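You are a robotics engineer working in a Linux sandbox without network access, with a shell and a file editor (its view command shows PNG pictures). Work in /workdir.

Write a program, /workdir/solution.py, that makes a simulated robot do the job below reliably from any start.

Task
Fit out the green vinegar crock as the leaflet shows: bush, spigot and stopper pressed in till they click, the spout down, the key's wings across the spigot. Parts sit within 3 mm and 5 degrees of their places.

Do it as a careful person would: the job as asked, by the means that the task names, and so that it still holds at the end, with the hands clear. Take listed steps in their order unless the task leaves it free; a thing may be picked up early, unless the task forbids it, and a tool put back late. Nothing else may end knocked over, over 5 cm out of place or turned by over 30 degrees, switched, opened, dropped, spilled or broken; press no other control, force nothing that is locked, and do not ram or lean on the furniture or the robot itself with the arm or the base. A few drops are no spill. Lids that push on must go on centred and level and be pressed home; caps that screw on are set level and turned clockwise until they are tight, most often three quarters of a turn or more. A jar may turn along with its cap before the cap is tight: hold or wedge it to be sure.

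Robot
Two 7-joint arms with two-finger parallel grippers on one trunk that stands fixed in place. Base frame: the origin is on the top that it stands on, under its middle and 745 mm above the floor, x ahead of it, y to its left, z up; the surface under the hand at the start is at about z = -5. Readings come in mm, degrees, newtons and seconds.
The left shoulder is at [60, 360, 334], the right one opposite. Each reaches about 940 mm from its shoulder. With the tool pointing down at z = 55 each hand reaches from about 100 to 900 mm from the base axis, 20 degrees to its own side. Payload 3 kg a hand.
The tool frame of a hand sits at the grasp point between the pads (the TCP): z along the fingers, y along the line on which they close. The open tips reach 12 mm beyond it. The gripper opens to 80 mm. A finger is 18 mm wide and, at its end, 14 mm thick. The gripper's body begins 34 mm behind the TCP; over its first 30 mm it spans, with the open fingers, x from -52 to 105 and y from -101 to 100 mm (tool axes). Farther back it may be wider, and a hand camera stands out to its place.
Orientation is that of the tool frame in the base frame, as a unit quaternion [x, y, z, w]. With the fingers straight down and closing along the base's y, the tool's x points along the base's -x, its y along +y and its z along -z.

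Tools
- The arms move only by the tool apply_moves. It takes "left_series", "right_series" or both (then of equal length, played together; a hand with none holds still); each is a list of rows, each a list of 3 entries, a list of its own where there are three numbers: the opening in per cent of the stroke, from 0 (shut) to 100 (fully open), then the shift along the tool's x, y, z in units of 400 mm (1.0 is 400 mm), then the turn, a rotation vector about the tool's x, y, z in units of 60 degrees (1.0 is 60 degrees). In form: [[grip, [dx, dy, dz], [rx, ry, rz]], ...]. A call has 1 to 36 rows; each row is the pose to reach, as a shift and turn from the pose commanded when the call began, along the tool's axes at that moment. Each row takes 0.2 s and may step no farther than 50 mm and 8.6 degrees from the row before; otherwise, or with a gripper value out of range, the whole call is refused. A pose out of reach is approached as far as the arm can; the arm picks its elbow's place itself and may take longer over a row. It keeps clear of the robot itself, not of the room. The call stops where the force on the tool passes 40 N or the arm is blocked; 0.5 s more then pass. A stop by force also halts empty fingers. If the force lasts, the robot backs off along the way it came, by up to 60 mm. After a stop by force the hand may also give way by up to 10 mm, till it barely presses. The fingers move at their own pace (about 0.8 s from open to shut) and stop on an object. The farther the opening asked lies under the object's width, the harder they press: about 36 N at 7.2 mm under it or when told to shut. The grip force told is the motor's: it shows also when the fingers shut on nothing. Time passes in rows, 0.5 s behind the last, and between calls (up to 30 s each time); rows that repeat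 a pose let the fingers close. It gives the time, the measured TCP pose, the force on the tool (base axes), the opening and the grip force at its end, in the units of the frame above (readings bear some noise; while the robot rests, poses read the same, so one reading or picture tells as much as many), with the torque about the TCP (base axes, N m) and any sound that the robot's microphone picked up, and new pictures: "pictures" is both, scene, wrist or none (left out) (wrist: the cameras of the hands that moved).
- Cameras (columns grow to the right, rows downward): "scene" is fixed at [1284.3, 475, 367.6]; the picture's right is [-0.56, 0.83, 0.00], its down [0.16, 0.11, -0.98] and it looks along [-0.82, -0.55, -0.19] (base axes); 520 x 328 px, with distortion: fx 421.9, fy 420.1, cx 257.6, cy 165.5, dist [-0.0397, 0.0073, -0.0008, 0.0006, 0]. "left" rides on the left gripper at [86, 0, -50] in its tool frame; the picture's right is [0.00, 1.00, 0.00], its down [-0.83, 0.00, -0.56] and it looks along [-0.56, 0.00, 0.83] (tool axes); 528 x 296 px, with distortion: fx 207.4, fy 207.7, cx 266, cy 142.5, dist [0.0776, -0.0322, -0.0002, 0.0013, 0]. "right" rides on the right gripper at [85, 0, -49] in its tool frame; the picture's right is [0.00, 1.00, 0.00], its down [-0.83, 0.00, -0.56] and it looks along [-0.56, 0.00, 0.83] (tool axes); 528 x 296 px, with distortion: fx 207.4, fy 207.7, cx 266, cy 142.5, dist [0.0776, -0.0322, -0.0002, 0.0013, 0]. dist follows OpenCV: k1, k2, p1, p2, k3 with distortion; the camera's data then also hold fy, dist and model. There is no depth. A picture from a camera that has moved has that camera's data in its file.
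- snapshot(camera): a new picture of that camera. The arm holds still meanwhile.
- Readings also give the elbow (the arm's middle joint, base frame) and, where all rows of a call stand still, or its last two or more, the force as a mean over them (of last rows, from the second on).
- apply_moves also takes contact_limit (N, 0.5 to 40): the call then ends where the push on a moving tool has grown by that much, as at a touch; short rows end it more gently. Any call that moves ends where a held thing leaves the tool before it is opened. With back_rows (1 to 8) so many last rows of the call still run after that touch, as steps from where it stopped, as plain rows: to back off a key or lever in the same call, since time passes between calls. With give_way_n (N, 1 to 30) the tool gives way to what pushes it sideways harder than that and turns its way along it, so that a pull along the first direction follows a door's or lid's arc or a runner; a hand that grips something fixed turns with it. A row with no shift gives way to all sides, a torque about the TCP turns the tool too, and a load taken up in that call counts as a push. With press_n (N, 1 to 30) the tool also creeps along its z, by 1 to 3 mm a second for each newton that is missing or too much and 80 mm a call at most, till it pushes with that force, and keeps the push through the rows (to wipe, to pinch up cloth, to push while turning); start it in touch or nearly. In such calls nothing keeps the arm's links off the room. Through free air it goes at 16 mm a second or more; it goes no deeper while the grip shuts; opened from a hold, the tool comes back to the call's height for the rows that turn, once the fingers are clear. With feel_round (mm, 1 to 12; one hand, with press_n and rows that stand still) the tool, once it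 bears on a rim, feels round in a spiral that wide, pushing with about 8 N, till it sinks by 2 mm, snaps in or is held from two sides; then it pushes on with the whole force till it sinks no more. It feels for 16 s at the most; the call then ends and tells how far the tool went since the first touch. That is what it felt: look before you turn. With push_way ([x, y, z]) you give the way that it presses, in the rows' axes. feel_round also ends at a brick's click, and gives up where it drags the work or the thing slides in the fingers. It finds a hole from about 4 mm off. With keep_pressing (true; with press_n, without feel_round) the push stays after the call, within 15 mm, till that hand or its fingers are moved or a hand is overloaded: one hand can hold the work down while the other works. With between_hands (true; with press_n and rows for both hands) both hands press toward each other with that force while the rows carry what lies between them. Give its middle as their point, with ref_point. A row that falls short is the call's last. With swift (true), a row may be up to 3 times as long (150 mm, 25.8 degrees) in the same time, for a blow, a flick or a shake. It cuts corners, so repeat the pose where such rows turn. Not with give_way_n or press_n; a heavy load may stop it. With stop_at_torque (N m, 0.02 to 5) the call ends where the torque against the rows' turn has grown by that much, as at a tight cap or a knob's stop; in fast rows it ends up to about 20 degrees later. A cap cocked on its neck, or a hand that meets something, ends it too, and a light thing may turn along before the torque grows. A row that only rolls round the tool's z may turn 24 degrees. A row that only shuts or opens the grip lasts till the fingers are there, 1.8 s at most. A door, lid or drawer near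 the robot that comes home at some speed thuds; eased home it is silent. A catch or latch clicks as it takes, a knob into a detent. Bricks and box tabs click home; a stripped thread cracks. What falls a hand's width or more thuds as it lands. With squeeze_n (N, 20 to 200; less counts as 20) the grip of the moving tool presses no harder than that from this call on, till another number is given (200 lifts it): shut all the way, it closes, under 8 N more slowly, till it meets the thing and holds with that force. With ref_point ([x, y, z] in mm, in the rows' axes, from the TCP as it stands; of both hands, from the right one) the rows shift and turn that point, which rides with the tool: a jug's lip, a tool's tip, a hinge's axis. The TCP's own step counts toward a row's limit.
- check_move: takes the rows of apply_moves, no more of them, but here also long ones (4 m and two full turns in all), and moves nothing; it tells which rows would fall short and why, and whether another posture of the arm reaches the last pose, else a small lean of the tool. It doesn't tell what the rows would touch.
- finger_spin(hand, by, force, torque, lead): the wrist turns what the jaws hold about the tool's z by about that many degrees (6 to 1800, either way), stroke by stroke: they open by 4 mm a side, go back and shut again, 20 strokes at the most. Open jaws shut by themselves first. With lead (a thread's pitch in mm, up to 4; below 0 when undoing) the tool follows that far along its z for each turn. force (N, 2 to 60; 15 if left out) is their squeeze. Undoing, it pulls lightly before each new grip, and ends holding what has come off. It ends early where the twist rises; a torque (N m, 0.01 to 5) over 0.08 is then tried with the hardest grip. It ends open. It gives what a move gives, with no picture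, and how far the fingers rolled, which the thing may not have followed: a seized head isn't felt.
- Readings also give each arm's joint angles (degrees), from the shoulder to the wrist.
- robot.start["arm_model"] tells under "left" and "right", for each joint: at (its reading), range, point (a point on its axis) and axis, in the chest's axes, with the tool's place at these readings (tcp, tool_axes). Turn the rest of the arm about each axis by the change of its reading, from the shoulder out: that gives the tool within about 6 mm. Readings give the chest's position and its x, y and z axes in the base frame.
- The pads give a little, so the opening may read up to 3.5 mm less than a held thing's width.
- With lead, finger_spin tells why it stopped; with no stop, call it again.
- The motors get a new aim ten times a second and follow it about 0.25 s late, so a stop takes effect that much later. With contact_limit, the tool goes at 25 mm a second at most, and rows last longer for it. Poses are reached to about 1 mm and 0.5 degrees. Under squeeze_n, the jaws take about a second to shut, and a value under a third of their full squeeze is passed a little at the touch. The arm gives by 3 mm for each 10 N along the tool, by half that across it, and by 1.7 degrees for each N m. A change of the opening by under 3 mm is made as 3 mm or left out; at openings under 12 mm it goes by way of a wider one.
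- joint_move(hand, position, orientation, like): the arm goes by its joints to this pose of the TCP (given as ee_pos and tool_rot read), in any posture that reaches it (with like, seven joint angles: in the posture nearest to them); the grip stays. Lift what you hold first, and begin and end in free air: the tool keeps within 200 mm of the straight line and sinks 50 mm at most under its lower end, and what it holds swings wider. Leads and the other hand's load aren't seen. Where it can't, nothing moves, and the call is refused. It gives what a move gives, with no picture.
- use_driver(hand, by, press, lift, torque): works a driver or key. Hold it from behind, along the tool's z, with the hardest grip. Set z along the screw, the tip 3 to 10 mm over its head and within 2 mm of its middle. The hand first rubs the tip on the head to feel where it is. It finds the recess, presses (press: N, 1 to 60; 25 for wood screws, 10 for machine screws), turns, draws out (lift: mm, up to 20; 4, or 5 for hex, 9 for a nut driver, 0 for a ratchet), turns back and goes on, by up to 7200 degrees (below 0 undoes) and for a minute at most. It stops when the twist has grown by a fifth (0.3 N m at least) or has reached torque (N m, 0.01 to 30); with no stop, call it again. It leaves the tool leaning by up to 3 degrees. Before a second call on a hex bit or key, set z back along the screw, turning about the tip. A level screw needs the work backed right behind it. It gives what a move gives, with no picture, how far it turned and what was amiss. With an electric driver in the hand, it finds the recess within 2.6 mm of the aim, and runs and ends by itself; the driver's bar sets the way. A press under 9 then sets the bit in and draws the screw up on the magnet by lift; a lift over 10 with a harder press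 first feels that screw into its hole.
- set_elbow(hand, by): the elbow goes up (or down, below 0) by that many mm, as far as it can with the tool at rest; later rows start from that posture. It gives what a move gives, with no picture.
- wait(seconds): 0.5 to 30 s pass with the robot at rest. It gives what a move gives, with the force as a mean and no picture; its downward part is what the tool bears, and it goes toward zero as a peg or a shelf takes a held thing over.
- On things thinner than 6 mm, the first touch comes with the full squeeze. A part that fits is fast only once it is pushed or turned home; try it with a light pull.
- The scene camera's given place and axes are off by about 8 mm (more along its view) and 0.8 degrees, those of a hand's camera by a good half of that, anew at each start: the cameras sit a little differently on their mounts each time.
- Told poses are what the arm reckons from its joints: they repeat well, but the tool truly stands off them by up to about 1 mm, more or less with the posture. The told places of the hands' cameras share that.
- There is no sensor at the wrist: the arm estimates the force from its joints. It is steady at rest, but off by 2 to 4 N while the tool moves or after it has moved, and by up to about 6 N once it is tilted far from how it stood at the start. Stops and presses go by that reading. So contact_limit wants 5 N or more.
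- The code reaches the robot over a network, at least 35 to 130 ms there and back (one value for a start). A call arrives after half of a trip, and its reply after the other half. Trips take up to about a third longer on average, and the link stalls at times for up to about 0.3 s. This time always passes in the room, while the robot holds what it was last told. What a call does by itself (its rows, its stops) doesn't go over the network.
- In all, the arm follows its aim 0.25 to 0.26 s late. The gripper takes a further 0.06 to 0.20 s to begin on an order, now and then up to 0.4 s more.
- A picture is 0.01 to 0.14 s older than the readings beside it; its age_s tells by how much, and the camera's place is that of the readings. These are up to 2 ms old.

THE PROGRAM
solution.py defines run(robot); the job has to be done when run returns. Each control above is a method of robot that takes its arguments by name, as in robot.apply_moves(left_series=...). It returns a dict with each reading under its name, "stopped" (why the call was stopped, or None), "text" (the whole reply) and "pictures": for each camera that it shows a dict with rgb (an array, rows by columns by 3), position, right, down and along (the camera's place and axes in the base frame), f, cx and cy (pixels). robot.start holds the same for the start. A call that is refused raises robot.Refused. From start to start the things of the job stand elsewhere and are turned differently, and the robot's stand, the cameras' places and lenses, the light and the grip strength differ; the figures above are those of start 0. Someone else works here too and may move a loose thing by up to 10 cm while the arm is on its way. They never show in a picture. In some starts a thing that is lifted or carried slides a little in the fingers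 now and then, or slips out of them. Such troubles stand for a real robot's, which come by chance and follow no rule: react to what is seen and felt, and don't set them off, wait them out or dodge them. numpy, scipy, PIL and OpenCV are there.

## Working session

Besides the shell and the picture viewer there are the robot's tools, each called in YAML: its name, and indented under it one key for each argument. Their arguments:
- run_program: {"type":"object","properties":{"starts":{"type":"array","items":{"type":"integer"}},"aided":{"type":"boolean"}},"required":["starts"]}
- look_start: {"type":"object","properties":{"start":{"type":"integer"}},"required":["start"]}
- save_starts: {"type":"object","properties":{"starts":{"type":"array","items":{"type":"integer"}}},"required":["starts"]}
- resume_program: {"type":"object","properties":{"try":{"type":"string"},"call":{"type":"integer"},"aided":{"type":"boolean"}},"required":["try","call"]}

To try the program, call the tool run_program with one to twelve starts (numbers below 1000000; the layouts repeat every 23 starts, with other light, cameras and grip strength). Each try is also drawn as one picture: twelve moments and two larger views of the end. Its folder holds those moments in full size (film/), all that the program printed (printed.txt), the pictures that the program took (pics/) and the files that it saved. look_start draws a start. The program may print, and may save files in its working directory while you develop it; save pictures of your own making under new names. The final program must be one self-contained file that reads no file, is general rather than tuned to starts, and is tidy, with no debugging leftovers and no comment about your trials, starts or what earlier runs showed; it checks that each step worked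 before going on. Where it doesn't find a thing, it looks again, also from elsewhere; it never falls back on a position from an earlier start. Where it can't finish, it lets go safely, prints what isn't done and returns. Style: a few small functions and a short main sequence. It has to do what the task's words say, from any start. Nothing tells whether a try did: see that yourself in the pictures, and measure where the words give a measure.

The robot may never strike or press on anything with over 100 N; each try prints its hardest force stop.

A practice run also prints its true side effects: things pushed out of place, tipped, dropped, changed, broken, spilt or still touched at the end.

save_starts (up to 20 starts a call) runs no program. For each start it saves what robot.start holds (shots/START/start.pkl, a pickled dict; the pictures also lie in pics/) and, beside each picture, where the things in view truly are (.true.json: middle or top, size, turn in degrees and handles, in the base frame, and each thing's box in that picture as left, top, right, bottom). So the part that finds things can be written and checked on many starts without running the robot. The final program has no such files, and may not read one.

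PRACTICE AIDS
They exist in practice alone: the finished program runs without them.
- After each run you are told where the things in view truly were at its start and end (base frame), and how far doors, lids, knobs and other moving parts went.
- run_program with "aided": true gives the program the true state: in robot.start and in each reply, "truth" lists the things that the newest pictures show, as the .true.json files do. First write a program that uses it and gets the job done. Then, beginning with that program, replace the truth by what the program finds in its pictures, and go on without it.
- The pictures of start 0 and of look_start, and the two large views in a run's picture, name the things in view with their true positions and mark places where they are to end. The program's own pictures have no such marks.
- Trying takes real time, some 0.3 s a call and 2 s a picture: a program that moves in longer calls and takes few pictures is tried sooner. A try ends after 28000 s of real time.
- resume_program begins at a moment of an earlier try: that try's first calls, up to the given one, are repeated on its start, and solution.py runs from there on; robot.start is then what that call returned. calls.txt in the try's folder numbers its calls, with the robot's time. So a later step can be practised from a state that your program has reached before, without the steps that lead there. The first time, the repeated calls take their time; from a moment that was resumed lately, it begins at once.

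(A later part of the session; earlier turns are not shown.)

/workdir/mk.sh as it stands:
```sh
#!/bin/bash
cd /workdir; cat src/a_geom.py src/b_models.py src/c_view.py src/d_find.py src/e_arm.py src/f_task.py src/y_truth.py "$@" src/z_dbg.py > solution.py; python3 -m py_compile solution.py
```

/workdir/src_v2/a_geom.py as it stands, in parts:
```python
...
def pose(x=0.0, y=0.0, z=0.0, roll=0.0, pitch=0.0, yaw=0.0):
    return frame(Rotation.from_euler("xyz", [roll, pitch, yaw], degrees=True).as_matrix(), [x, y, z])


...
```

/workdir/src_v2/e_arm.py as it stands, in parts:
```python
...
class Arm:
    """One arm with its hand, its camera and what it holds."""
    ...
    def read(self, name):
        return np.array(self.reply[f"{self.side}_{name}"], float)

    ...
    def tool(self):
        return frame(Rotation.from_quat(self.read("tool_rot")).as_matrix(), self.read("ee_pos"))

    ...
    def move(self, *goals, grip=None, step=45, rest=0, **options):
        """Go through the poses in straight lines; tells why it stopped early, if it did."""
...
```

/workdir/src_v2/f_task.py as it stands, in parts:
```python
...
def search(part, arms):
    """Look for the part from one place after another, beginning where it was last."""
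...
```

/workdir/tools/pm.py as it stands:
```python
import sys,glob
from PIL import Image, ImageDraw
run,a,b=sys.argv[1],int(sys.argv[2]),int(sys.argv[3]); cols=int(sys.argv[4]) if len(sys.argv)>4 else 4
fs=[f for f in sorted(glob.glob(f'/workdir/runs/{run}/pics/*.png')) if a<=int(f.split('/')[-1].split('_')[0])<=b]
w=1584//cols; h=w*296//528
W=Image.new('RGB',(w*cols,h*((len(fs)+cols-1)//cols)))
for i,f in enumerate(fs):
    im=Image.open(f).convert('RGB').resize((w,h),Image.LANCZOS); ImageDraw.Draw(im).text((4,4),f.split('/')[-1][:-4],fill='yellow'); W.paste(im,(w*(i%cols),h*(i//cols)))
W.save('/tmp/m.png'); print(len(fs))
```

View /tmp/m.png

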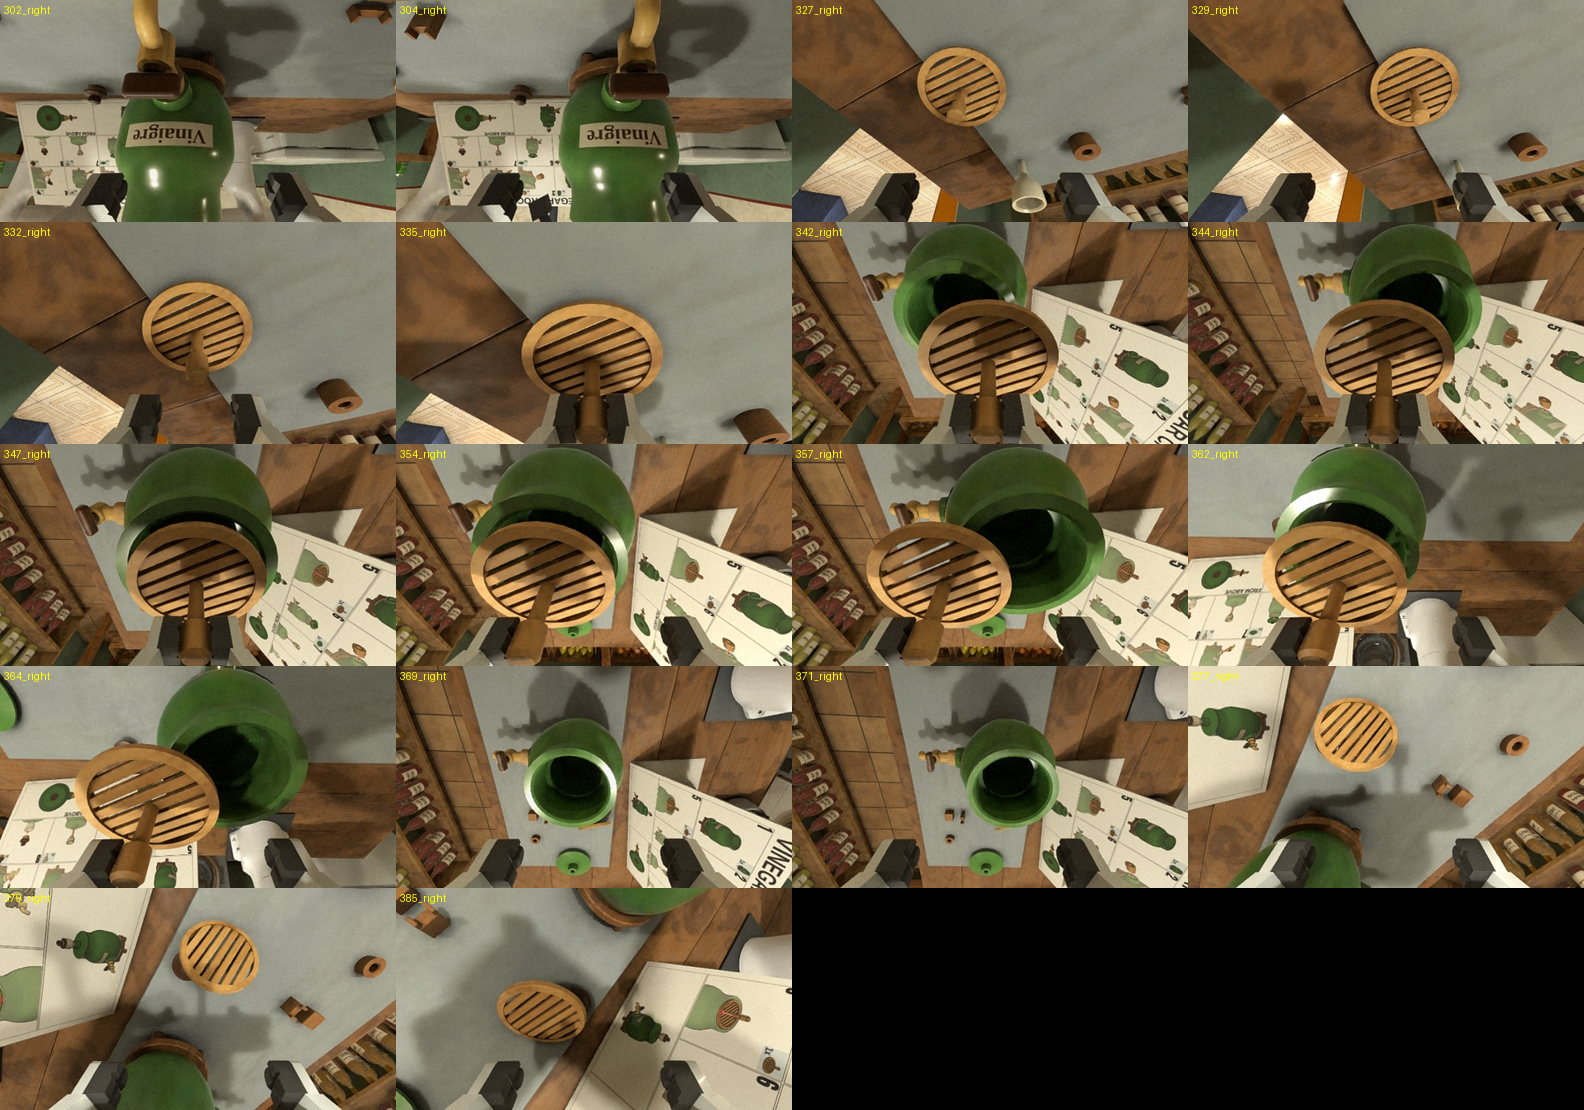

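```bash
cd /workdir && ls runs/065_start95/pics | grep png | awk -F_ '$1>=200' | tr '\n' ' ' | cut -c1-1200; python3 tools/pm.py 065_start95 230 330 5
```

```text
215_right.png 217_right.png 236_left.png 238_left.png 242_left.png 245_left.png 250_left.png 252_left.png 258_left.png 281_right.png 283_right.png 286_right.png 292_left.png 329_right.png 331_right.png 347_left.png 349_left.png 352_left.png 356_left.png 361_left.png 363_left.png 366_left.png 403_left.png 406_left.png 415_right.png 417_right.png 420_right.png 435_right.png 437_right.png 440_right.png 455_right.png 457_right.png 460_right.png 475_right.png 477_right.png 480_right.png 495_right.png 497_right.png 500_right.png 513_right.png 515_right.png 525_left.png 527_left.png 535_right.png 537_right.png 544_left.png 546_left.png 556_right.png 558_right.png 566_left.png 568_left.png 576_right.png 578_right.png 586_left.png 588_left.png 597_right.png 599_right.png 611_left.png 613_left.png 615_left.png 616_left.png 619_right.png 621_right.png 623_right.png 624_right.png 629_left.png 637_right.png 639_right.png 644_right.png 649_right.png 651_right.png 654_right.png 670_right.png 672_right.png 677_right.png 679_right.png 687_left.png 689_left.png 697_right.png 699_right.png 708_left.png 710_left.png 719_right.png 721_right.png 731_left.png 733_left.png 741_right.png 743_right.png 750_
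12
```

View /tmp/m.png

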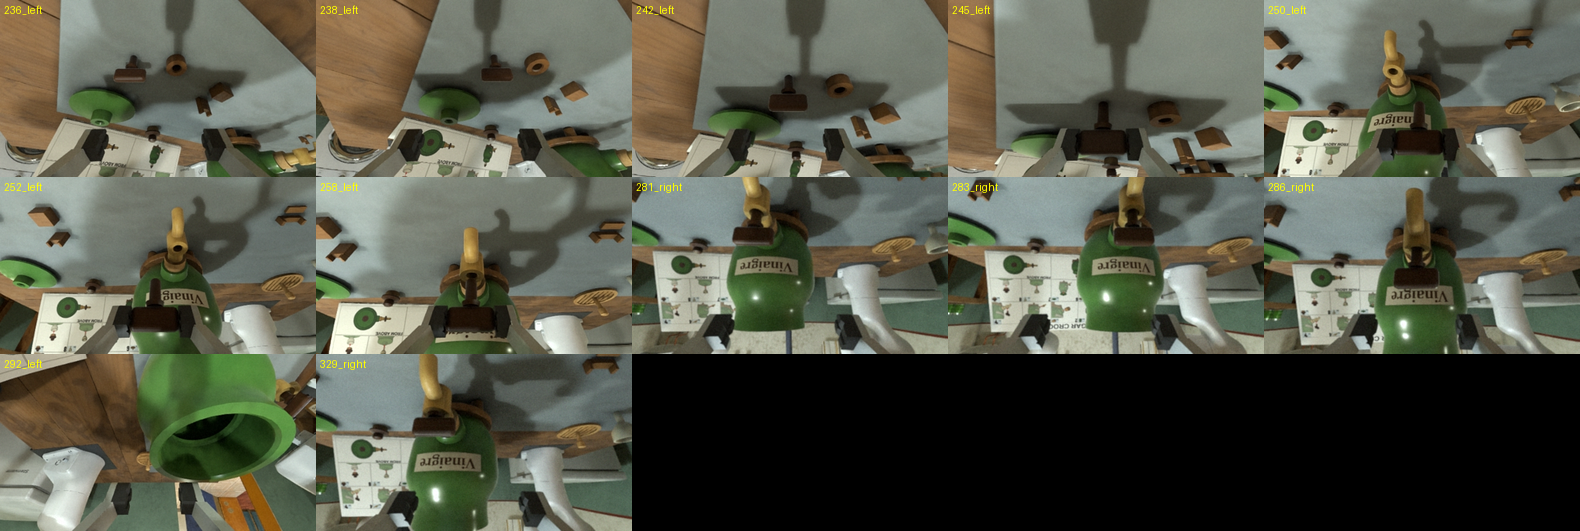

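```bash
cd /workdir && python3 tools/pm.py 065_start95 347 460 4; ./ct 065_start95 320 400
```

```text
18
320:1.2 321:0.1s 322:1.4 323:0.1s 324:1.0 325:4.0 326:0.1s 327:2.9 328:1.2 329:1.2 330:1.2 331:1.2 332:1.2 333:1.2 334:1.2 335:1.2 336:1.2 337:1.2 338:1.2 339:1.1 340:1.2 341:1.2 342:1.2 343:1.2 344:1.2 345:1.2 346:1.2 347:1.2 348:1.2 349:1.2 350:1.2 351:1.2 352:1.2 353:1.2 354:1.2 355:1.1 356:1.2 357:1.6 358:3.4 359:1.2 360:1.6 361:1.2 362:0.1s 363:1.4 364:0.1s 365:1.0 366:3.5c 367:4.7 368:1.0 369:2.1j 370:0.1c 371:4.6 372:1.2 373:0.1s 374:1.4 375:0.2s 376:1.0 377:6.0 378:0.1s 379:3.3 380:2.0 381:1.6 382:2.6 383:1.2 384:1.5 385:0.2c 386:3.8 387:1.0 388:3.2c 389:4.6 390:1.0 391:1.2 392:0.1s 393:1.4 394:0.1s 395:1.0 396:6.0 397:0.1s 398:3.3 399:2.0 400:1.5 
```

View /tmp/m.png

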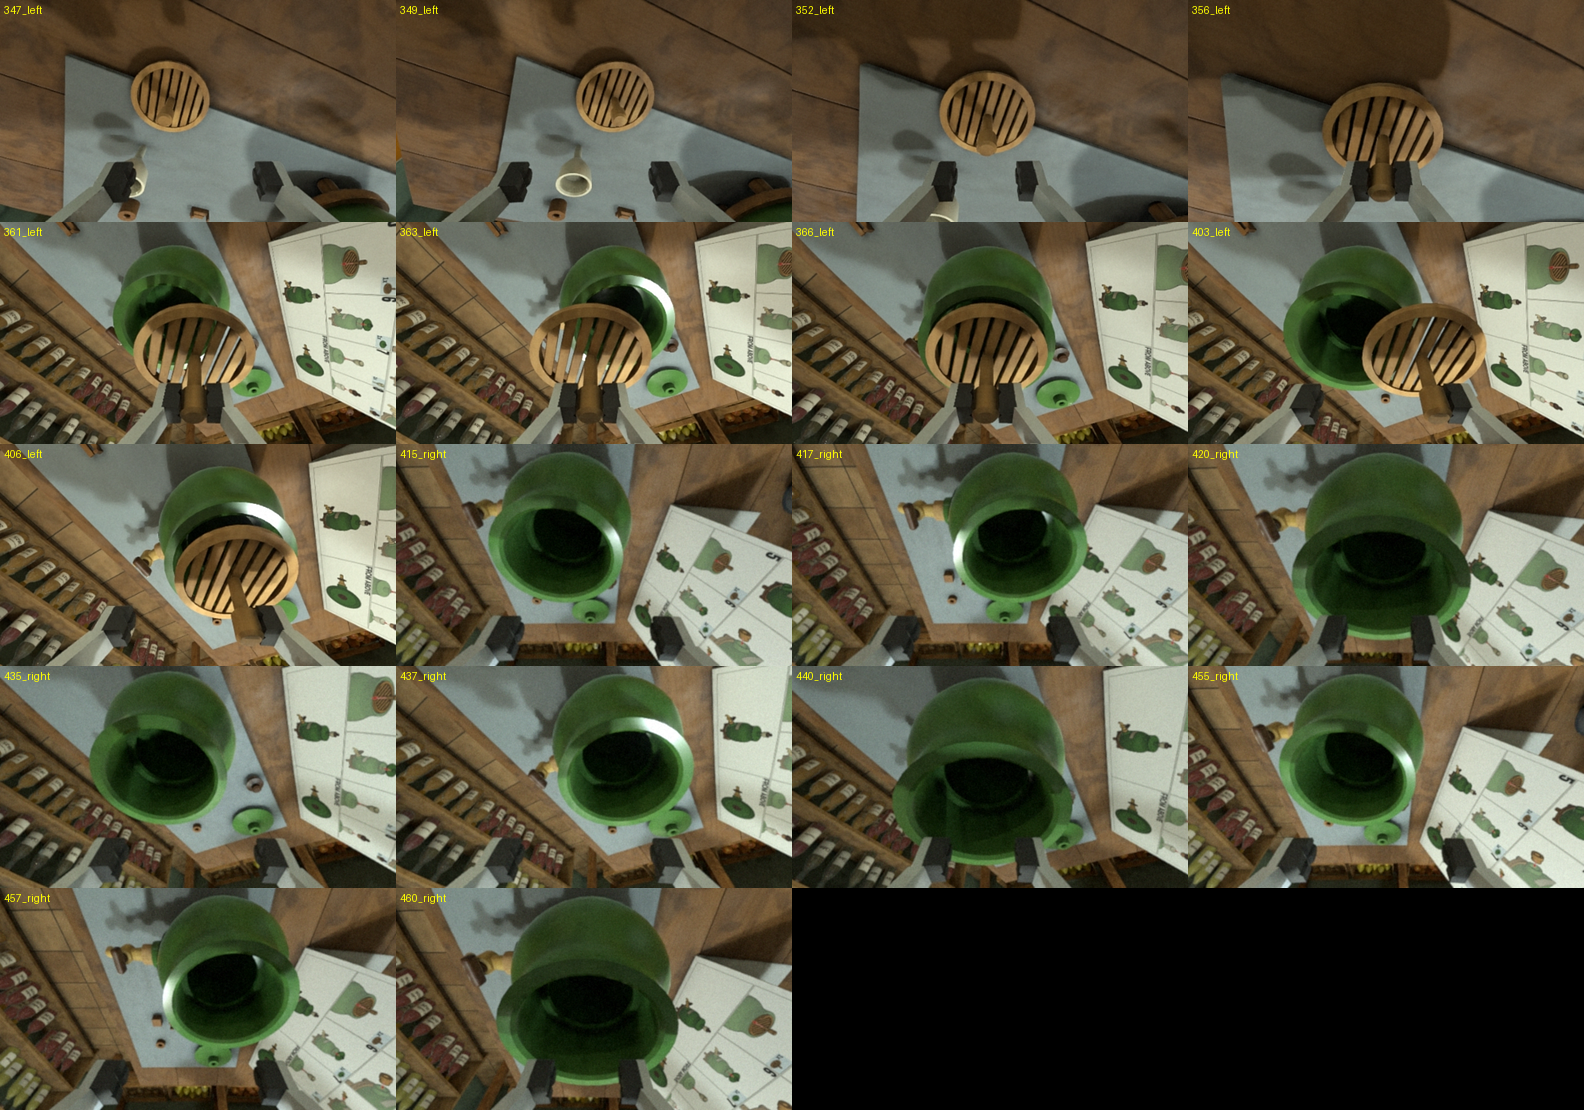

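```bash
cd /workdir && grep -c CAUGHT runs/*/log.txt | grep -v ':0' | head -40; grep -l "===== grate" runs/*/log.txt | wc -l
```

```text
runs/036_start42/log.txt:3
runs/042_start42/log.txt:4
runs/043_start38/log.txt:65
runs/045_start45/log.txt:13
runs/046_start30/log.txt:16
runs/047_start62/log.txt:3
78
```

```bash
cd /workdir && for r in 036_start42 042_start42 043_start38 045_start45 046_start30 047_start62; do echo "== $r"; n=$(grep -n CAUGHT runs/$r/log.txt | head -1 | cut -d: -f1); head -$n runs/$r/log.txt | grep "=====" | tail -1;  head -$n runs/$r/log.txt | grep "# plan" | tail -1; head -$n runs/$r/log.txt | grep "squeeze_n" | tail -1 | cut -c1-170; sed -n "$((n-3)),$((n+4))p" runs/$r/log.txt | sed 's/ q=\[[^]]*\]//' | cut -c1-220; done
```

```text
== 036_start42
# ===== bush
# plan bush right 55.0 plan_grasp 4
114 apply_moves left {'squeeze_n': 60} t=182.7 p=[424.2, 94.1, 207.8] F=[1.4, 4.5, -0.1] w=10.9/38.0 q=[-8, -7, 44, 145, 10, 40, 10] 
132 apply_moves left {} t=204.7 p=[424.2, 96.0, 208.0] F=[-4.7, 3.2, 3.9] w=11.2/38.2 stops so far: 1, the hardest at 40 N | stopped in row 2 (left hand): the force on the tool passed its limit at 40 N (the readings are 
# TROUBLE stopped in row 2 (left hand): the force on the tool passed its limit at 40 N (the readings are from after the stop); the commanded pose is now the measured one
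133 apply_moves left {} t=206.7 p=[423.5, 93.3, 208.2] F=[0.0, -8.8, -1.5] w=25.8/0.0 stops so far: 1, the hardest at 40 N
# CAUGHT
134 apply_moves left {} t=208.2 p=[424.1, 96.8, 207.9] F=[-1.3, 2.8, -2.1] w=11.2/27.4 stops so far: 1, the hardest at 40 N
135 apply_moves left {} t=210.7 p=[423.2, 94.2, 207.9] F=[0.5, -9.5, -2.9] w=25.8/0.0 stops so far: 1, the hardest at 40 N
# CAUGHT
136 apply_moves left {} t=212.5 p=[424.3, 97.5, 207.9] F=[-1.3, 1.0, -3.2] w=10.9/26.4 stops so far: 1, the hardest at 40 N
== 042_start42
== 043_start38
# ===== spigot
# plan spigot left 76.0 plan_shift 4
112 apply_moves left {'squeeze_n': 60} t=234.3 p=[629.9, 138.8, 44.0] F=[-1.9, -1.2, 1.3] w=25.0/33.8 q=[2, 44, 21, 99, -16, 54, -164] 
140 apply_moves left {'contact_limit': 8} t=314.2 p=[640.6, 86.3, 30.5] F=[-0.7, -4.8, 0.8] w=48.8/0.0 stopped in row 13 (left hand): the force on the tool changed by as much as was asked; the commanded pose now lies on 
# TROUBLE the left hand met something on its way down
141 apply_moves left {} t=315.8 p=[641.0, 81.2, 31.6] F=[3.1, -15.6, -1.5] w=62.5/0.1 
# CAUGHT
142 apply_moves left {} t=322.5 p=[640.9, 81.3, 31.6] F=[2.7, -15.3, -1.3] w=62.5/0.0 
# CAUGHT
143 apply_moves left {} t=329.3 p=[640.9, 81.5, 31.6] F=[2.4, -14.9, -1.2] w=62.5/0.1 
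# CAUGHT
== 045_start45
# ===== bush
# plan bush right 60.0 plan_grasp 32 True
59 apply_moves left {'squeeze_n': 60} t=132.2 p=[419.7, -12.6, 212.5] F=[-2.4, -0.2, -0.9] w=11.3/34.8 q=[-2, 7, 49, 132, -7, 43, 37] 
93 apply_moves right {} t=178.6 p=[498.2, -517.1, 377.5] F=[-1.3, -0.4, 1.7] w=79.9/0.1 
94 apply_moves right {} t=180.8 p=[438.9, -575.6, 430.6] F=[-1.2, -1.4, 1.1] w=79.9/0.1 
95 apply_moves left {} t=182.8 p=[418.8, -14.1, 212.3] F=[-1.9, -4.9, -0.3] w=23.3/0.1 
# CAUGHT
96 apply_moves left {} t=189.5 p=[418.8, -14.1, 212.3] F=[-2.0, -4.8, -0.3] w=23.3/0.0 
# CAUGHT
97 apply_moves left {} t=196.4 p=[418.8, -14.1, 212.3] F=[-2.1, -4.7, -0.3] w=23.3/0.1 
# CAUGHT
== 046_start30
# ===== bush
# plan bush right 70.0 plan_grasp 32 True
187 apply_moves left {'squeeze_n': 60} t=390.4 p=[352.9, 46.5, 212.6] F=[-0.6, 1.2, 1.6] w=11.3/31.2 q=[22, -15, 28, 158, 26, 22, -37] 
226 apply_moves right {} t=439.2 p=[505.4, 0.1, 92.4] F=[0.5, -1.8, -1.6] w=11.3/0.1 
# press 2 -1.08 7 [-0.25 -0.37  0.3 ]
227 apply_moves right {} t=440.5 p=[505.4, 0.1, 92.4] F=[0.2, -1.8, -1.6] w=11.3/0.0 
# CAUGHT
228 apply_moves right {} t=447.3 p=[505.5, 0.1, 92.5] F=[0.5, -1.9, -1.7] w=11.3/0.1 
# CAUGHT
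229 apply_moves right {} t=454.1 p=[505.5, 0.0, 92.5] F=[0.5, -2.0, -1.6] w=11.3/0.0 
# CAUGHT
== 047_start62
# ===== grate
# plan grate right 0.0 plan_grasp 16 True
362 apply_moves right {'squeeze_n': 60} t=643.3 p=[341.6, 98.6, 213.0] F=[-0.4, 1.2, 0.8] w=15.8/30.7 q=[5, 12, 54, 128, -14, 45, -44] stops so far: 1, the hardest at 40 
# press 2 -2.4 2 [ 1.4  1.7 -0. ]
# short 0.46 2
371 apply_moves right {} t=655.3 p=[339.9, 97.9, 214.0] F=[-4.3, -1.6, 4.3] w=27.9/0.1 stops so far: 1, the hardest at 40 N
# CAUGHT
372 apply_moves right {} t=662.1 p=[339.9, 97.9, 214.0] F=[-4.2, -1.9, 4.0] w=27.9/0.0 stops so far: 1, the hardest at 40 N
# CAUGHT
373 apply_moves right {} t=669.0 p=[339.9, 98.1, 213.9] F=[-4.4, -1.3, 4.0] w=27.9/0.1 stops so far: 1, the hardest at 40 N
# CAUGHTsed: invalid option -- '1'
Usage: sed [OPTION]... {script-only-if-no-other-script} [input-file]...

  -n, --quiet, --silent
                 suppress automatic printing of pattern space
      --debug
                 annotate program execution
  -e script, --expression=script
                 add the script to the commands to be executed
  -f script-file, --file=script-file
                 add the contents of script-file to the commands to be executed
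  --follow-symlinks
                 follow symlinks when processing in place
  -i[SUFFIX], --in-place[=SUFFIX]
                 edit files in place (makes backup if SUFFIX supplied)
  -l N, --line-length=N
                 specify the desired line-wrap length for the 'l' command
  --posix
                 disable all GNU extensions.
  -E, -r, --regexp-extended
                 use extended regular expressions in the script
                 (for portability use POSIX -E).
  -s, --separate
                 consider files as separate rather than as a single,
                 continuous long stream.
      --sandbox
                 operate in sandbox mode (disable e/r/w commands).
  -u, --unbuffered
                 load minimal amounts of data from the input files and flush
                 the output buffers more often
  -z, --null-data
                 separate lines by NUL characters
      --help     display this help and exit
      --version  output version information and exit

If no -e, --expression, -f, or --file option is given, then the first
non-option argument is taken as the sed script to interpret.  All
remaining arguments are names of input files; if no input files are
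specified, then the standard input is read.

GNU sed home page: <https://www.gnu.org/software/sed/>.
General help using GNU software: <https://www.gnu.org/gethelp/>.
```

```bash
cd /workdir && cat > /tmp/g1.py <<'E'
import glob,re
for f in sorted(glob.glob('runs/*/log.txt')):
    L=open(f).read().split('\n')
    try: i=L.index('# ===== grate')
    except ValueError: continue
    j=next((k for k in range(i+1,len(L)) if L[k].startswith('# =====')),len(L))
    S=L[i:j]
    plan=[l for l in S if l.startswith('# plan grate')]
    k=[n for n,l in enumerate(S) if 'squeeze_n' in l]
    if not k: continue
    ws=[re.search(r'w=(\S+)',l).group(1) for l in S[k[-1]:] if ' w=' in l]
    out=[]
    for w in ws:
        if not out or abs(float(w.split('/')[0])-float(out[-1].split('/')[0]))>0.25: out.append(w)
    print(f.split('/')[1],plan[-1].split()[3:5] if plan else '', 'CAUGHT'*('# CAUGHT' in S), out[:7])
E
python3 /tmp/g1.py | tail -60
```

```text
032_start31 ['left', '10.0']  ['16.0/33.9', '32.0/0.0', '80.0/0.0']
032_start34 ['left', '10.0']  ['15.9/39.0', '31.9/0.0', '79.8/0.1']
032_start39 ['left', '35.0']  ['16.0/27.1', '32.0/0.1', '80.0/0.1']
032_start40 ['right', '5.0']  ['15.1/43.7', '31.1/0.1', '79.6/0.0']
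035_start42 ['left', '20.0']  ['16.0/37.9', '15.6/38.1', '16.0/38.0', '32.0/0.0', '79.9/0.0']
043_start35 ['right', '10.0']  ['15.5/27.8', '31.3/0.1', '79.9/0.0']
043_start36 ['right', '0.0']  ['15.9/32.1', '31.9/0.2', '80.0/0.0']
043_start37 ['right', '5.0']  ['15.2/42.7', '31.0/0.1', '80.0/0.1']
043_start42 ['left', '20.0']  ['16.0/37.8', '15.6/38.1', '32.0/0.1', '79.9/0.1']
043_start43 ['left', '0.0']  ['15.8/31.2', '16.3/27.6', '15.8/31.1', '31.9/0.0', '80.1/0.2']
043_start44 ['left', '0.0']  ['15.8/45.0', '31.7/0.1', '79.9/0.0']
045_start26 ['left', '5.0']  ['15.9/31.4', '29.0/0.1', '79.8/0.0']
045_start38 ['left', '0.0']  ['16.0/33.8', '29.0/0.1', '80.0/0.1']
045_start41 ['right', '15.0']  ['15.8/35.7', '28.8/0.1', '80.0/0.0']
045_start44 ['left', '10.0']  ['15.8/44.7', '28.7/0.1', '79.9/0.1']
045_start45 ['right', '0.0']  ['15.8/35.6', '28.8/0.0', '79.7/0.0']
045_start47 ['right', '0.0']  ['15.9/43.0', '28.9/0.0', '79.9/0.1']
045_start48 ['right', '5.0']  ['15.8/30.5', '29.0/0.1', '79.9/0.1']
046_start30 ['left', '15.0']  ['16.0/31.0', '28.9/0.1', '80.0/0.2']
046_start42 ['left', '20.0']  ['15.6/37.9', '28.9/0.0', '79.9/0.1']
046_start48 ['right', '25.0']  ['15.8/30.9', '29.0/0.1', '79.9/0.0']
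046_start49 ['left', '5.0']  ['15.1/36.9', '28.1/0.1', '79.7/0.1']
046_start50 ['left', '15.0']  ['15.6/34.4', '28.4/0.1', '80.1/0.1']
046_start51 ['left', '25.0']  ['16.1/42.0', '28.9/0.1', '80.0/0.1']
046_start52 ['left', '5.0']  ['16.0/39.8', '28.8/0.0', '79.6/0.1']
046_start53 ['left', '15.0']  ['15.7/36.6', '28.8/0.1', '80.1/0.1']
047_start55 ['right', '0.0']  ['15.8/33.9', '28.8/0.2', '79.6/0.0']
047_start57 ['left', '10.0']  ['15.8/26.6', '28.7/0.0', '79.9/0.0']
047_start58 ['left', '0.0']  ['15.9/31.4', '28.8/0.1', '79.8/0.1']
047_start59 ['right', '0.0']  ['14.9/36.3', '27.9/0.1', '79.8/0.1']
047_start60 ['right', '5.0']  ['15.0/38.1', '15.5/37.4', '28.6/0.0', '79.6/0.0']
047_start61 ['left', '0.0']  ['15.6/32.5', '15.3/31.7', '28.3/0.1', '79.3/0.0']
047_start62 ['right', '0.0'] CAUGHT ['15.8/30.7', '27.9/0.1', '28.2/0.1', '28.8/0.1', '80.0/0.0']
047_start63 ['right', '5.0']  ['15.3/30.7', '28.3/0.1', '79.6/0.0']
047_start65 ['left', '20.0']  ['15.8/33.1', '28.8/0.1', '79.6/0.1']
050_start54 ['left', '10.0']  ['15.8/34.5', '28.7/0.0', '80.1/0.0']
051_start42 ['left', '20.0']  ['16.0/38.0', '15.6/37.9', '28.9/0.0', '79.9/0.1']
051_start54 ['left', '10.0']  ['16.0/33.6', '28.9/0.0', '80.1/0.1']
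051_start56 ['right', '0.0']  ['15.4/31.4', '28.2/0.0', '80.0/0.0']
051_start62 ['left', '25.0']  ['15.8/31.3', '28.8/0.0', '80.0/0.2']
051_start64 ['right', '15.0']  ['15.9/38.0', '28.8/0.0', '80.1/0.0']
051_start66 ['right', '0.0']  ['15.9/32.9', '28.9/0.0', '79.9/0.1']
051_start67 ['left', '10.0']  ['16.0/29.8', '29.0/0.1', '80.0/0.0']
051_start68 ['right', '0.0']  ['15.2/41.4', '28.0/0.0', '80.0/0.1']
051_start69 ['left', '5.0']  ['15.2/44.1', '27.8/0.0', '80.0/0.1']
051_start70 ['right', '0.0']  ['15.4/41.3', '28.2/0.2', '80.0/0.1']
051_start71 ['right', '25.0']  ['16.0/29.8', '28.9/0.0', '80.2/0.1']
051_start72 ['left', '5.0']  ['15.3/35.3', '15.0/35.2', '15.3/35.5', '15.0/35.1', '28.2/0.2', '79.9/0.1']
062_start81 ['left', '0.0']  ['16.0/28.8', '28.8/0.0', '80.0/0.1']
062_start82 ['right', '0.0']  ['14.9/39.5', '27.8/0.0', '79.9/0.0']
062_start85 ['left', '25.0']  ['15.6/39.1', '28.9/0.1', '79.9/0.0']
062_start86 ['right', '5.0']  ['15.2/42.8', '14.8/43.0', '27.7/0.1', '80.2/0.0']
062_start87 ['right', '15.0']  ['16.0/34.2', '29.0/0.0', '80.0/0.0']
062_start88 ['left', '20.0']  ['15.9/37.0', '28.9/0.1', '80.0/0.1']
062_start89 ['left', '0.0']  ['15.8/38.9', '28.8/0.1', '79.7/0.0']
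062_start90 ['left', '10.0']  ['15.8/39.1', '29.0/0.0', '80.0/0.0']
062_start91 ['right', '0.0']  ['15.5/38.9', '15.1/39.0', '28.4/0.0', '79.9/0.0']
062_start92 ['left', '10.0']  ['15.8/44.1', '29.2/0.2', '79.9/0.0']
062_start93 ['right', '0.0']  ['15.3/37.0', '28.1/0.0', '79.9/0.2']
062_start94 ['right', '25.0']  ['16.0/34.2', '28.8/0.0', '80.0/0.1']
```

```bash
cd /workdir && awk '$1>=360 && $1<=380 || /CAUGHT/' runs/047_start62/log.txt | sed 's/ q=\[[^]]*\]//; s/stops so far.*//' | cut -c1-170; echo; awk '$1>=94 && $1<=112' runs/045_start45/log.txt | sed 's/ q=\[[^]]*\]//; s/stops so far.*//' | cut -c1-170; echo; sed 's/ q=\[[^]]*\]//; s/stops so far.*//' runs/042_start42/log.txt | head -40 | cut -c1-170; ls runs | grep -E "^0(37|38|39|40|41|42)_"
```

```text
360 snapshot right {'camera': 'right'} 
361 apply_moves right {'contact_limit': 8} t=641.3 p=[341.5, 98.7, 212.8] F=[-1.7, 0.9, -0.2] w=29.1/0.1 
362 apply_moves right {'squeeze_n': 60} t=643.3 p=[341.6, 98.6, 213.0] F=[-0.4, 1.2, 0.8] w=15.8/30.7 
363 apply_moves right {} t=644.5 p=[341.5, 98.7, 212.9] F=[-0.6, 1.4, 2.5] w=15.8/30.3 
364 apply_moves right {} t=645.8 p=[341.5, 98.9, 212.8] F=[-1.3, -0.5, 6.5] w=15.8/30.9 
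365 apply_moves right {} t=647.0 p=[341.6, 98.9, 212.8] F=[-2.2, -2.2, 11.2] w=15.8/30.7 
366 apply_moves right {} t=648.2 p=[341.6, 98.9, 212.8] F=[-2.7, -3.4, 13.8] w=15.8/31.4 
367 apply_moves right {} t=649.4 p=[341.6, 98.9, 212.8] F=[-0.5, 0.8, 14.9] w=15.8/31.3 
368 apply_moves right {} t=650.6 p=[341.6, 98.9, 212.8] F=[-1.4, -1.3, 20.3] w=15.8/30.6 
369 apply_moves right {} t=651.9 p=[341.6, 98.9, 212.8] F=[0.1, 1.6, 12.4] w=15.8/30.9 
370 apply_moves right {} t=653.1 p=[341.3, 98.6, 212.8] F=[1.0, 2.9, 5.2] w=15.8/30.8 
371 apply_moves right {} t=655.3 p=[339.9, 97.9, 214.0] F=[-4.3, -1.6, 4.3] w=27.9/0.1 
# CAUGHT
372 apply_moves right {} t=662.1 p=[339.9, 97.9, 214.0] F=[-4.2, -1.9, 4.0] w=27.9/0.0 
# CAUGHT
373 apply_moves right {} t=669.0 p=[339.9, 98.1, 213.9] F=[-4.4, -1.3, 4.0] w=27.9/0.1 
# CAUGHT
374 apply_moves right {} t=675.8 p=[340.0, 98.1, 213.9] F=[-4.1, -1.3, 3.8] w=28.2/0.1 
375 apply_moves right {'contact_limit': 11} t=679.0 p=[340.8, 97.7, 246.9] F=[-0.3, 1.4, -1.7] w=28.8/0.1 
376 apply_moves right {} t=680.2 p=[339.7, 98.1, 276.6] F=[-0.1, 1.7, -0.8] w=28.8/0.1 
377 apply_moves right {} t=681.9 p=[339.7, 98.2, 276.2] F=[-0.2, 1.9, -1.0] w=80.0/0.0 
378 apply_moves right {} t=683.1 p=[312.4, 87.1, 275.3] F=[0.2, 1.6, -0.9] w=80.0/0.1 
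379 snapshot right {'camera': 'right'} 
380 apply_moves right {} t=684.7 p=[367.9, 109.5, 276.8] F=[-0.1, 0.0, -1.1] w=80.0/0.0 

94 apply_moves right {} t=180.8 p=[438.9, -575.6, 430.6] F=[-1.2, -1.4, 1.1] w=79.9/0.1 
95 apply_moves left {} t=182.8 p=[418.8, -14.1, 212.3] F=[-1.9, -4.9, -0.3] w=23.3/0.1 
96 apply_moves left {} t=189.5 p=[418.8, -14.1, 212.3] F=[-2.0, -4.8, -0.3] w=23.3/0.0 
97 apply_moves left {} t=196.4 p=[418.8, -14.1, 212.3] F=[-2.1, -4.7, -0.3] w=23.3/0.1 
98 apply_moves left {} t=203.2 p=[418.8, -14.1, 212.3] F=[-2.2, -4.7, -0.2] w=23.3/0.0 
99 apply_moves left {} t=209.9 p=[418.8, -14.1, 212.3] F=[-2.2, -4.7, -0.2] w=23.3/0.0 
100 apply_moves left {} t=216.7 p=[418.7, -14.1, 212.3] F=[-2.2, -4.6, -0.2] w=23.3/0.1 
101 apply_moves left {} t=223.5 p=[418.7, -14.1, 212.3] F=[-2.4, -4.7, -0.3] w=23.3/0.1 
102 apply_moves left {} t=230.3 p=[418.7, -14.2, 212.3] F=[-2.4, -4.7, -0.2] w=23.3/0.1 
103 apply_moves left {} t=237.0 p=[418.7, -14.1, 212.3] F=[-2.4, -4.7, -0.1] w=23.3/0.0 
104 apply_moves left {} t=243.8 p=[418.7, -14.1, 212.3] F=[-2.4, -4.6, 0.0] w=23.3/0.0 
105 apply_moves left {} t=250.6 p=[418.7, -14.2, 212.3] F=[-2.6, -4.6, -0.1] w=23.3/0.0 
106 apply_moves left {} t=257.4 p=[418.7, -13.8, 212.3] F=[-2.3, -3.8, -0.2] w=23.5/0.2 
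107 apply_moves left {} t=264.1 p=[418.7, -13.8, 212.3] F=[-2.3, -3.7, -0.1] w=23.5/0.0 
108 apply_moves left {} t=270.9 p=[419.3, -12.2, 212.4] F=[0.3, 1.1, 1.2] w=24.2/0.0 
109 apply_moves left {'contact_limit': 11} t=273.5 p=[418.4, -11.0, 235.5] F=[0.0, -0.7, -0.1] w=24.2/0.1 
110 apply_moves left {} t=274.6 p=[419.0, -12.1, 262.0] F=[-0.6, 1.0, 0.6] w=24.2/0.0 
111 apply_moves left {} t=276.2 p=[419.1, -12.4, 262.3] F=[-1.8, -0.6, -1.2] w=79.9/0.0 
112 check_move left {} every row is in reach

1 apply_moves left {} t=206.2 p=[423.7, 93.4, 207.9] F=[-0.6, -9.2, -1.8] w=25.8/0.1 
# CAUGHT
2 apply_moves left {} t=213.0 p=[423.7, 93.4, 207.9] F=[-0.8, -8.9, -1.9] w=25.8/0.0 
# CAUGHT
3 apply_moves left {} t=219.8 p=[423.8, 93.5, 207.9] F=[-0.5, -8.6, -2.1] w=25.8/0.1 
# CAUGHT
4 apply_moves left {} t=226.6 p=[423.8, 93.5, 207.8] F=[-0.6, -8.5, -1.9] w=25.8/0.0 
# CAUGHT
5 apply_moves left {} t=233.4 p=[424.2, 96.2, 207.9] F=[0.3, -1.2, -2.5] w=27.2/0.1 
6 apply_moves left {'contact_limit': 11} t=236.0 p=[424.2, 96.0, 232.6] F=[1.8, 0.1, -2.0] w=27.2/0.1 
7 apply_moves left {} t=237.2 p=[423.9, 95.7, 257.9] F=[1.6, 1.8, -2.3] w=27.2/0.0 
8 apply_moves left {} t=238.6 p=[424.0, 95.7, 258.3] F=[1.3, 2.0, -2.4] w=79.6/0.1 
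037_start42
038_start42
039_start42
040_start0
041_start42
042_start42
```

```bash
cd /workdir && sed -n '370,450p' runs/065_start95/calls.txt | cut -c1-150; python3 - <<'E'
from PIL import Image
W=Image.new('RGB',(1500,1000))
for i,(r,n,box) in enumerate([('065_start95','403_left',(260,176,460,296)),('065_start95','406_left',(260,176,460,296)),('065_start102','354_right',(60,176,260,296)),('065_start102','364_right',(60,176,260,296))]):
    W.paste(Image.open(f'/workdir/runs/{r}/pics/{n}.png').convert('RGB').crop(box).resize((750,450),Image.LANCZOS),(750*(i%2),500*(i//2)))
W.save('/tmp/m.png')
E
```

```text
370 662.3 s check_move
371 666.9 s apply_moves
372 668.1 s apply_moves
373 668.2 s snapshot
374 669.6 s apply_moves
375 669.8 s snapshot
376 670.8 s apply_moves
377 676.8 s apply_moves
378 676.9 s snapshot
379 680.2 s apply_moves
380 682.2 s apply_moves
381 683.8 s apply_moves
382 686.4 s apply_moves
383 687.6 s apply_moves
384 689.1 s apply_moves
385 689.3 s check_move
386 693.1 s apply_moves
387 694.1 s apply_moves
388 697.3 s check_move
389 701.9 s apply_moves
390 702.9 s apply_moves
391 704.1 s apply_moves
392 704.2 s snapshot
393 705.6 s apply_moves
394 705.7 s snapshot
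395 706.7 s apply_moves
396 712.7 s apply_moves
397 712.8 s snapshot
398 716.1 s apply_moves
399 718.1 s apply_moves
400 719.6 s apply_moves
401 722.2 s apply_moves
402 723.4 s apply_moves
403 725.0 s apply_moves
404 725.2 s check_move
405 729.1 s apply_moves
406 730.1 s apply_moves
407 733.4 s check_move
408 738.0 s apply_moves
409 739.0 s apply_moves
410 740.2 s apply_moves
411 740.3 s snapshot
412 741.7 s apply_moves
413 741.8 s snapshot
414 742.8 s apply_moves
415 749.0 s apply_moves
416 749.0 s snapshot
417 752.3 s apply_moves
418 754.3 s apply_moves
419 755.9 s apply_moves
420 758.5 s apply_moves
421 759.7 s apply_moves
422 761.3 s apply_moves
423 761.4 s check_move
424 765.4 s apply_moves
425 766.4 s apply_moves
426 769.2 s check_move
427 773.8 s apply_moves
428 774.8 s apply_moves
429 776.0 s apply_moves
430 776.1 s snapshot
431 777.5 s apply_moves
432 777.6 s snapshot
433 778.6 s apply_moves
434 784.2 s apply_moves
435 784.3 s snapshot
436 787.6 s apply_moves
437 789.4 s apply_moves
438 790.9 s apply_moves
439 793.5 s apply_moves
440 794.7 s apply_moves
441 796.7 s apply_moves
442 796.8 s check_move
443 800.8 s apply_moves
444 801.8 s apply_moves
445 805.3 s check_move
446 809.9 s apply_moves
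447 810.9 s apply_moves
448 812.1 s apply_moves
449 812.2 s snapshot
450 813.6 s apply_moves
```

View /tmp/m.png

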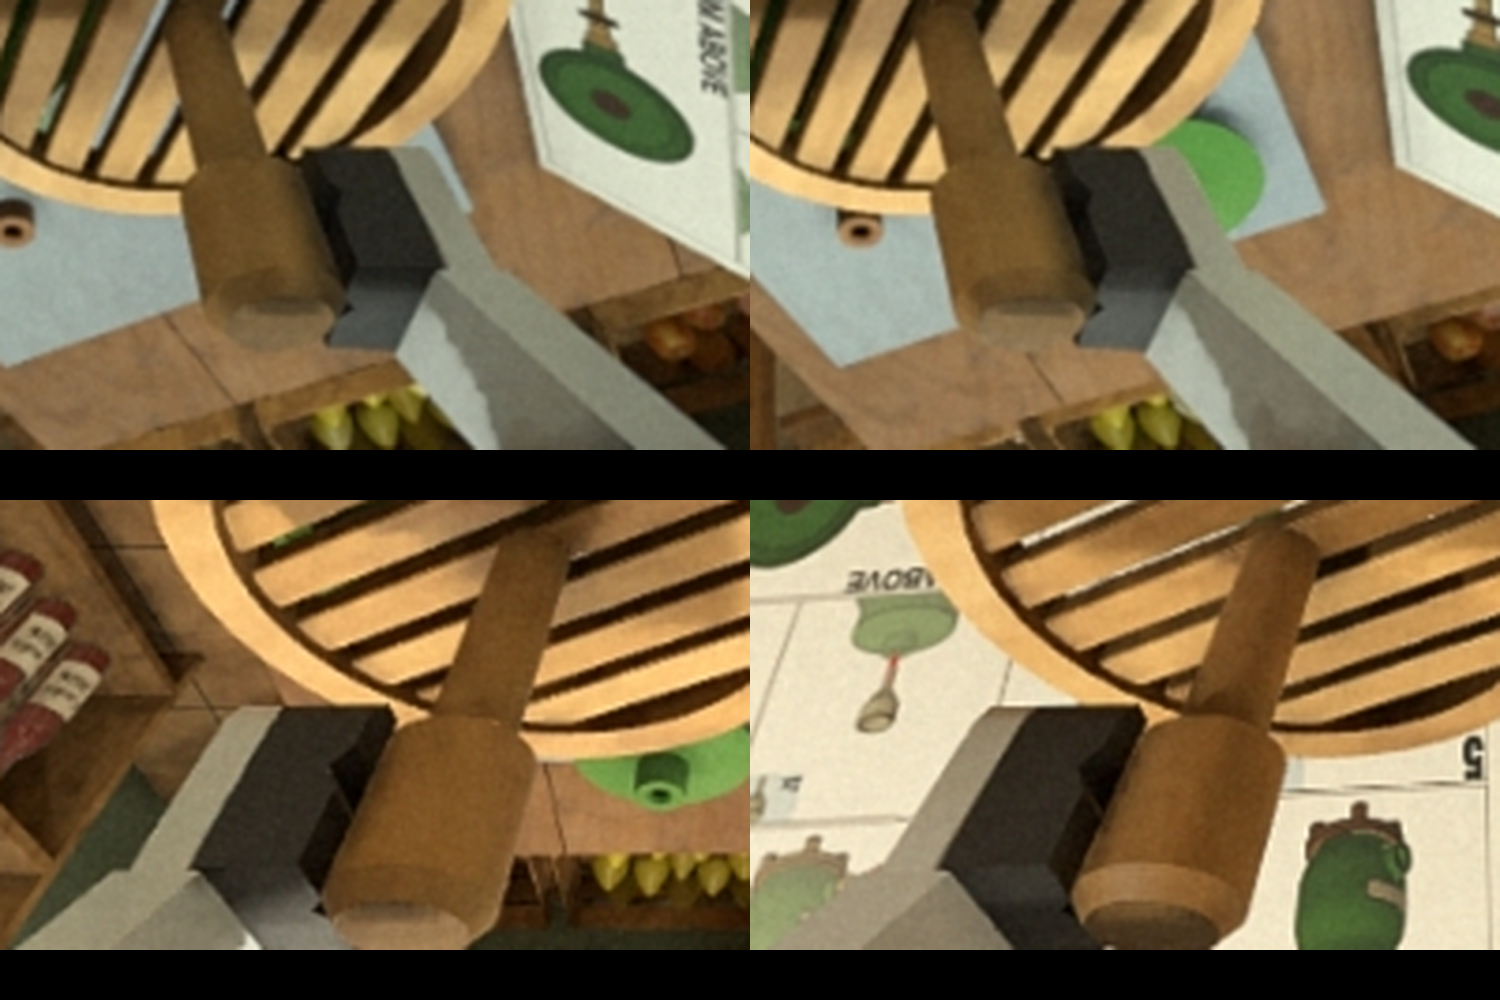

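```bash
cd /workdir && cat /tmp/exp4.py; cat lg; cat seg; sed -n '296,314p' runs/065_start102/calls.txt
```

```text
class Spike(Exception): pass
def run(robot):
    arms = left, right = Arm(robot, "left"), Arm(robot, "right")
    left.other, right.other = right, left
    arm = left; arm.grip = 0
    where=[None]
    call=arm.call
    def spy(control, **k):
        r=call(control, **k)
        heard=[l for l in r['text'].splitlines() if l.startswith('heard')]
        if 'passed' in r['text'] or heard:
            print(where, r['t'], r['left_ee_pos'], r['left_wrist_force'], r['stopped'], heard)
            if 'crash' in r['text']: raise Spike
        return r
    arm.call=spy
    seat=arm.tool; down=np.array([0,0,-1.]); rng=np.random.default_rng(0)
    def jit(): return pose(*rng.normal(0,0.4,2))@seat@pose(roll=rng.normal(0,.2),pitch=rng.normal(0,.2),yaw=rng.uniform(-2,2))
    try:
        for c in range(120):
            where[0]='touch',c; s=jit()
            arm.move(pose(z=4)@s)
            arm.move(pose(z=-3)@s, step=1.5, contact_limit=5)
        print('touch done', arm.read('ee_pos'), arm.read('wrist_force'))
        for c in range(50):
            where[0]='release',c; s=jit()
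            arm.move(pose(z=4)@s)
            arm.move(pose(z=-3)@s, step=1.5, contact_limit=5)
            arm.move(grip=44, rest=1)
            arm.move(seat)
            arm.move(grip=0, rest=2, squeeze_n=60)
        print('release done', arm.read('ee_pos'), arm.read('wrist_force'))
        arm.move(pose(z=4)@seat); arm.tare()
        arm.move(pose(z=-3)@seat, step=2.5, contact_limit=7)
        for c in range(50):
            for f in (9, 20, 2):
                where[0]='press',c,f
                press(arm, down, f, 8)
        print('press done', arm.read('ee_pos'), arm.read('wrist_force'))
    except Spike: pass
def note(*a): pass
#!/bin/bash
# short view of a run's log: ./lg RUN_startN [regex] [width]
grep -hE "${2:-^#|heard|stopped|out of reach|feel_round}" /workdir/runs/$1/log.txt | sed -E 's/apply_moves //; s/, .push_way.: \[[^]]*\]//; s/; the commanded pose.*//; s/the force on the tool changed by as much as was asked/TOUCH/; s/ +/ /g; s/CHECK //; s/stops so far: [0-9]+, the hardest at [0-9]+ N( \| )?//; s/the force on the tool passed its limit at/LIMIT/; s/\(the readings.*//; s/ \((left|right) hand\)//'"; s/'//g" | cut -c1-${3:-260}
#!/bin/bash
# ./seg RUN_startN from to [width] : the calls between two patterns
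awk -v a="$2" -v b="$3" '$0~a{f=1} f{print} f&&$0~b{exit}' /workdir/runs/$1/log.txt | sed -E 's/apply_moves //; s/ q=\[[^]]*\]//; s/; the commanded pose.*//; s/the force on the tool changed by as much as was asked/TOUCH/; s/the force on the tool passed its limit at/LIMIT/; s/ +/ /g; s/CHECK //' | grep -vE "check_move|snapshot|# travel" | cut -c1-${4:-150}
296 526.5 s snapshot
297 530.0 s apply_moves
298 531.9 s apply_moves
299 532.0 s snapshot
300 534.4 s apply_moves
301 534.6 s check_move
302 539.6 s apply_moves
303 540.5 s apply_moves
304 541.7 s apply_moves
305 541.8 s snapshot
306 543.2 s apply_moves
307 543.2 s snapshot
308 544.2 s apply_moves
309 547.6 s apply_moves
310 547.7 s snapshot
311 553.4 s apply_moves
312 555.0 s apply_moves
313 558.4 s apply_moves
314 559.5 s apply_moves
```

```bash
cd /workdir && cat > /tmp/exp5.py <<'E'
def run(robot):
    arms = left, right = Arm(robot, "left"), Arm(robot, "right")
    left.other, right.other = right, left
    arm = right; arm.grip = 0
    def st(label):
        r=arm.reply; s=robot.snapshot(camera=arm.side)
        T={t['name'].split()[-1]:t for t in s.get('truth') or []}
        print(label, r['t'], r['right_ee_pos'], 'F',r['right_wrist_force'], 'w',r['right_gripper_width'], *[(k,T[k]['centre'],T[k].get('tilt'),T[k].get('yaw')) for k in ('grate','crock') if k in T], r['stopped'] or '')
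    st('start'); print(arm.tool.round(2))
    here=arm.tool
    for g in (29,40,50):
        arm.move(grip=g,rest=4); st(f'open {g}')
    for z in (1.4,1.4,1.4,1.4,1.4,1.4,1.4,1.4):
        arm.move(pose(z=-z)@arm.tool,rest=2); st('down')
    arm.move(here); st('here')
    arm.move(pose(z=25)@here,step=3,contact_limit=11); st('up')
E
./mk.sh /tmp/exp5.py
```

```text
(no output)
```

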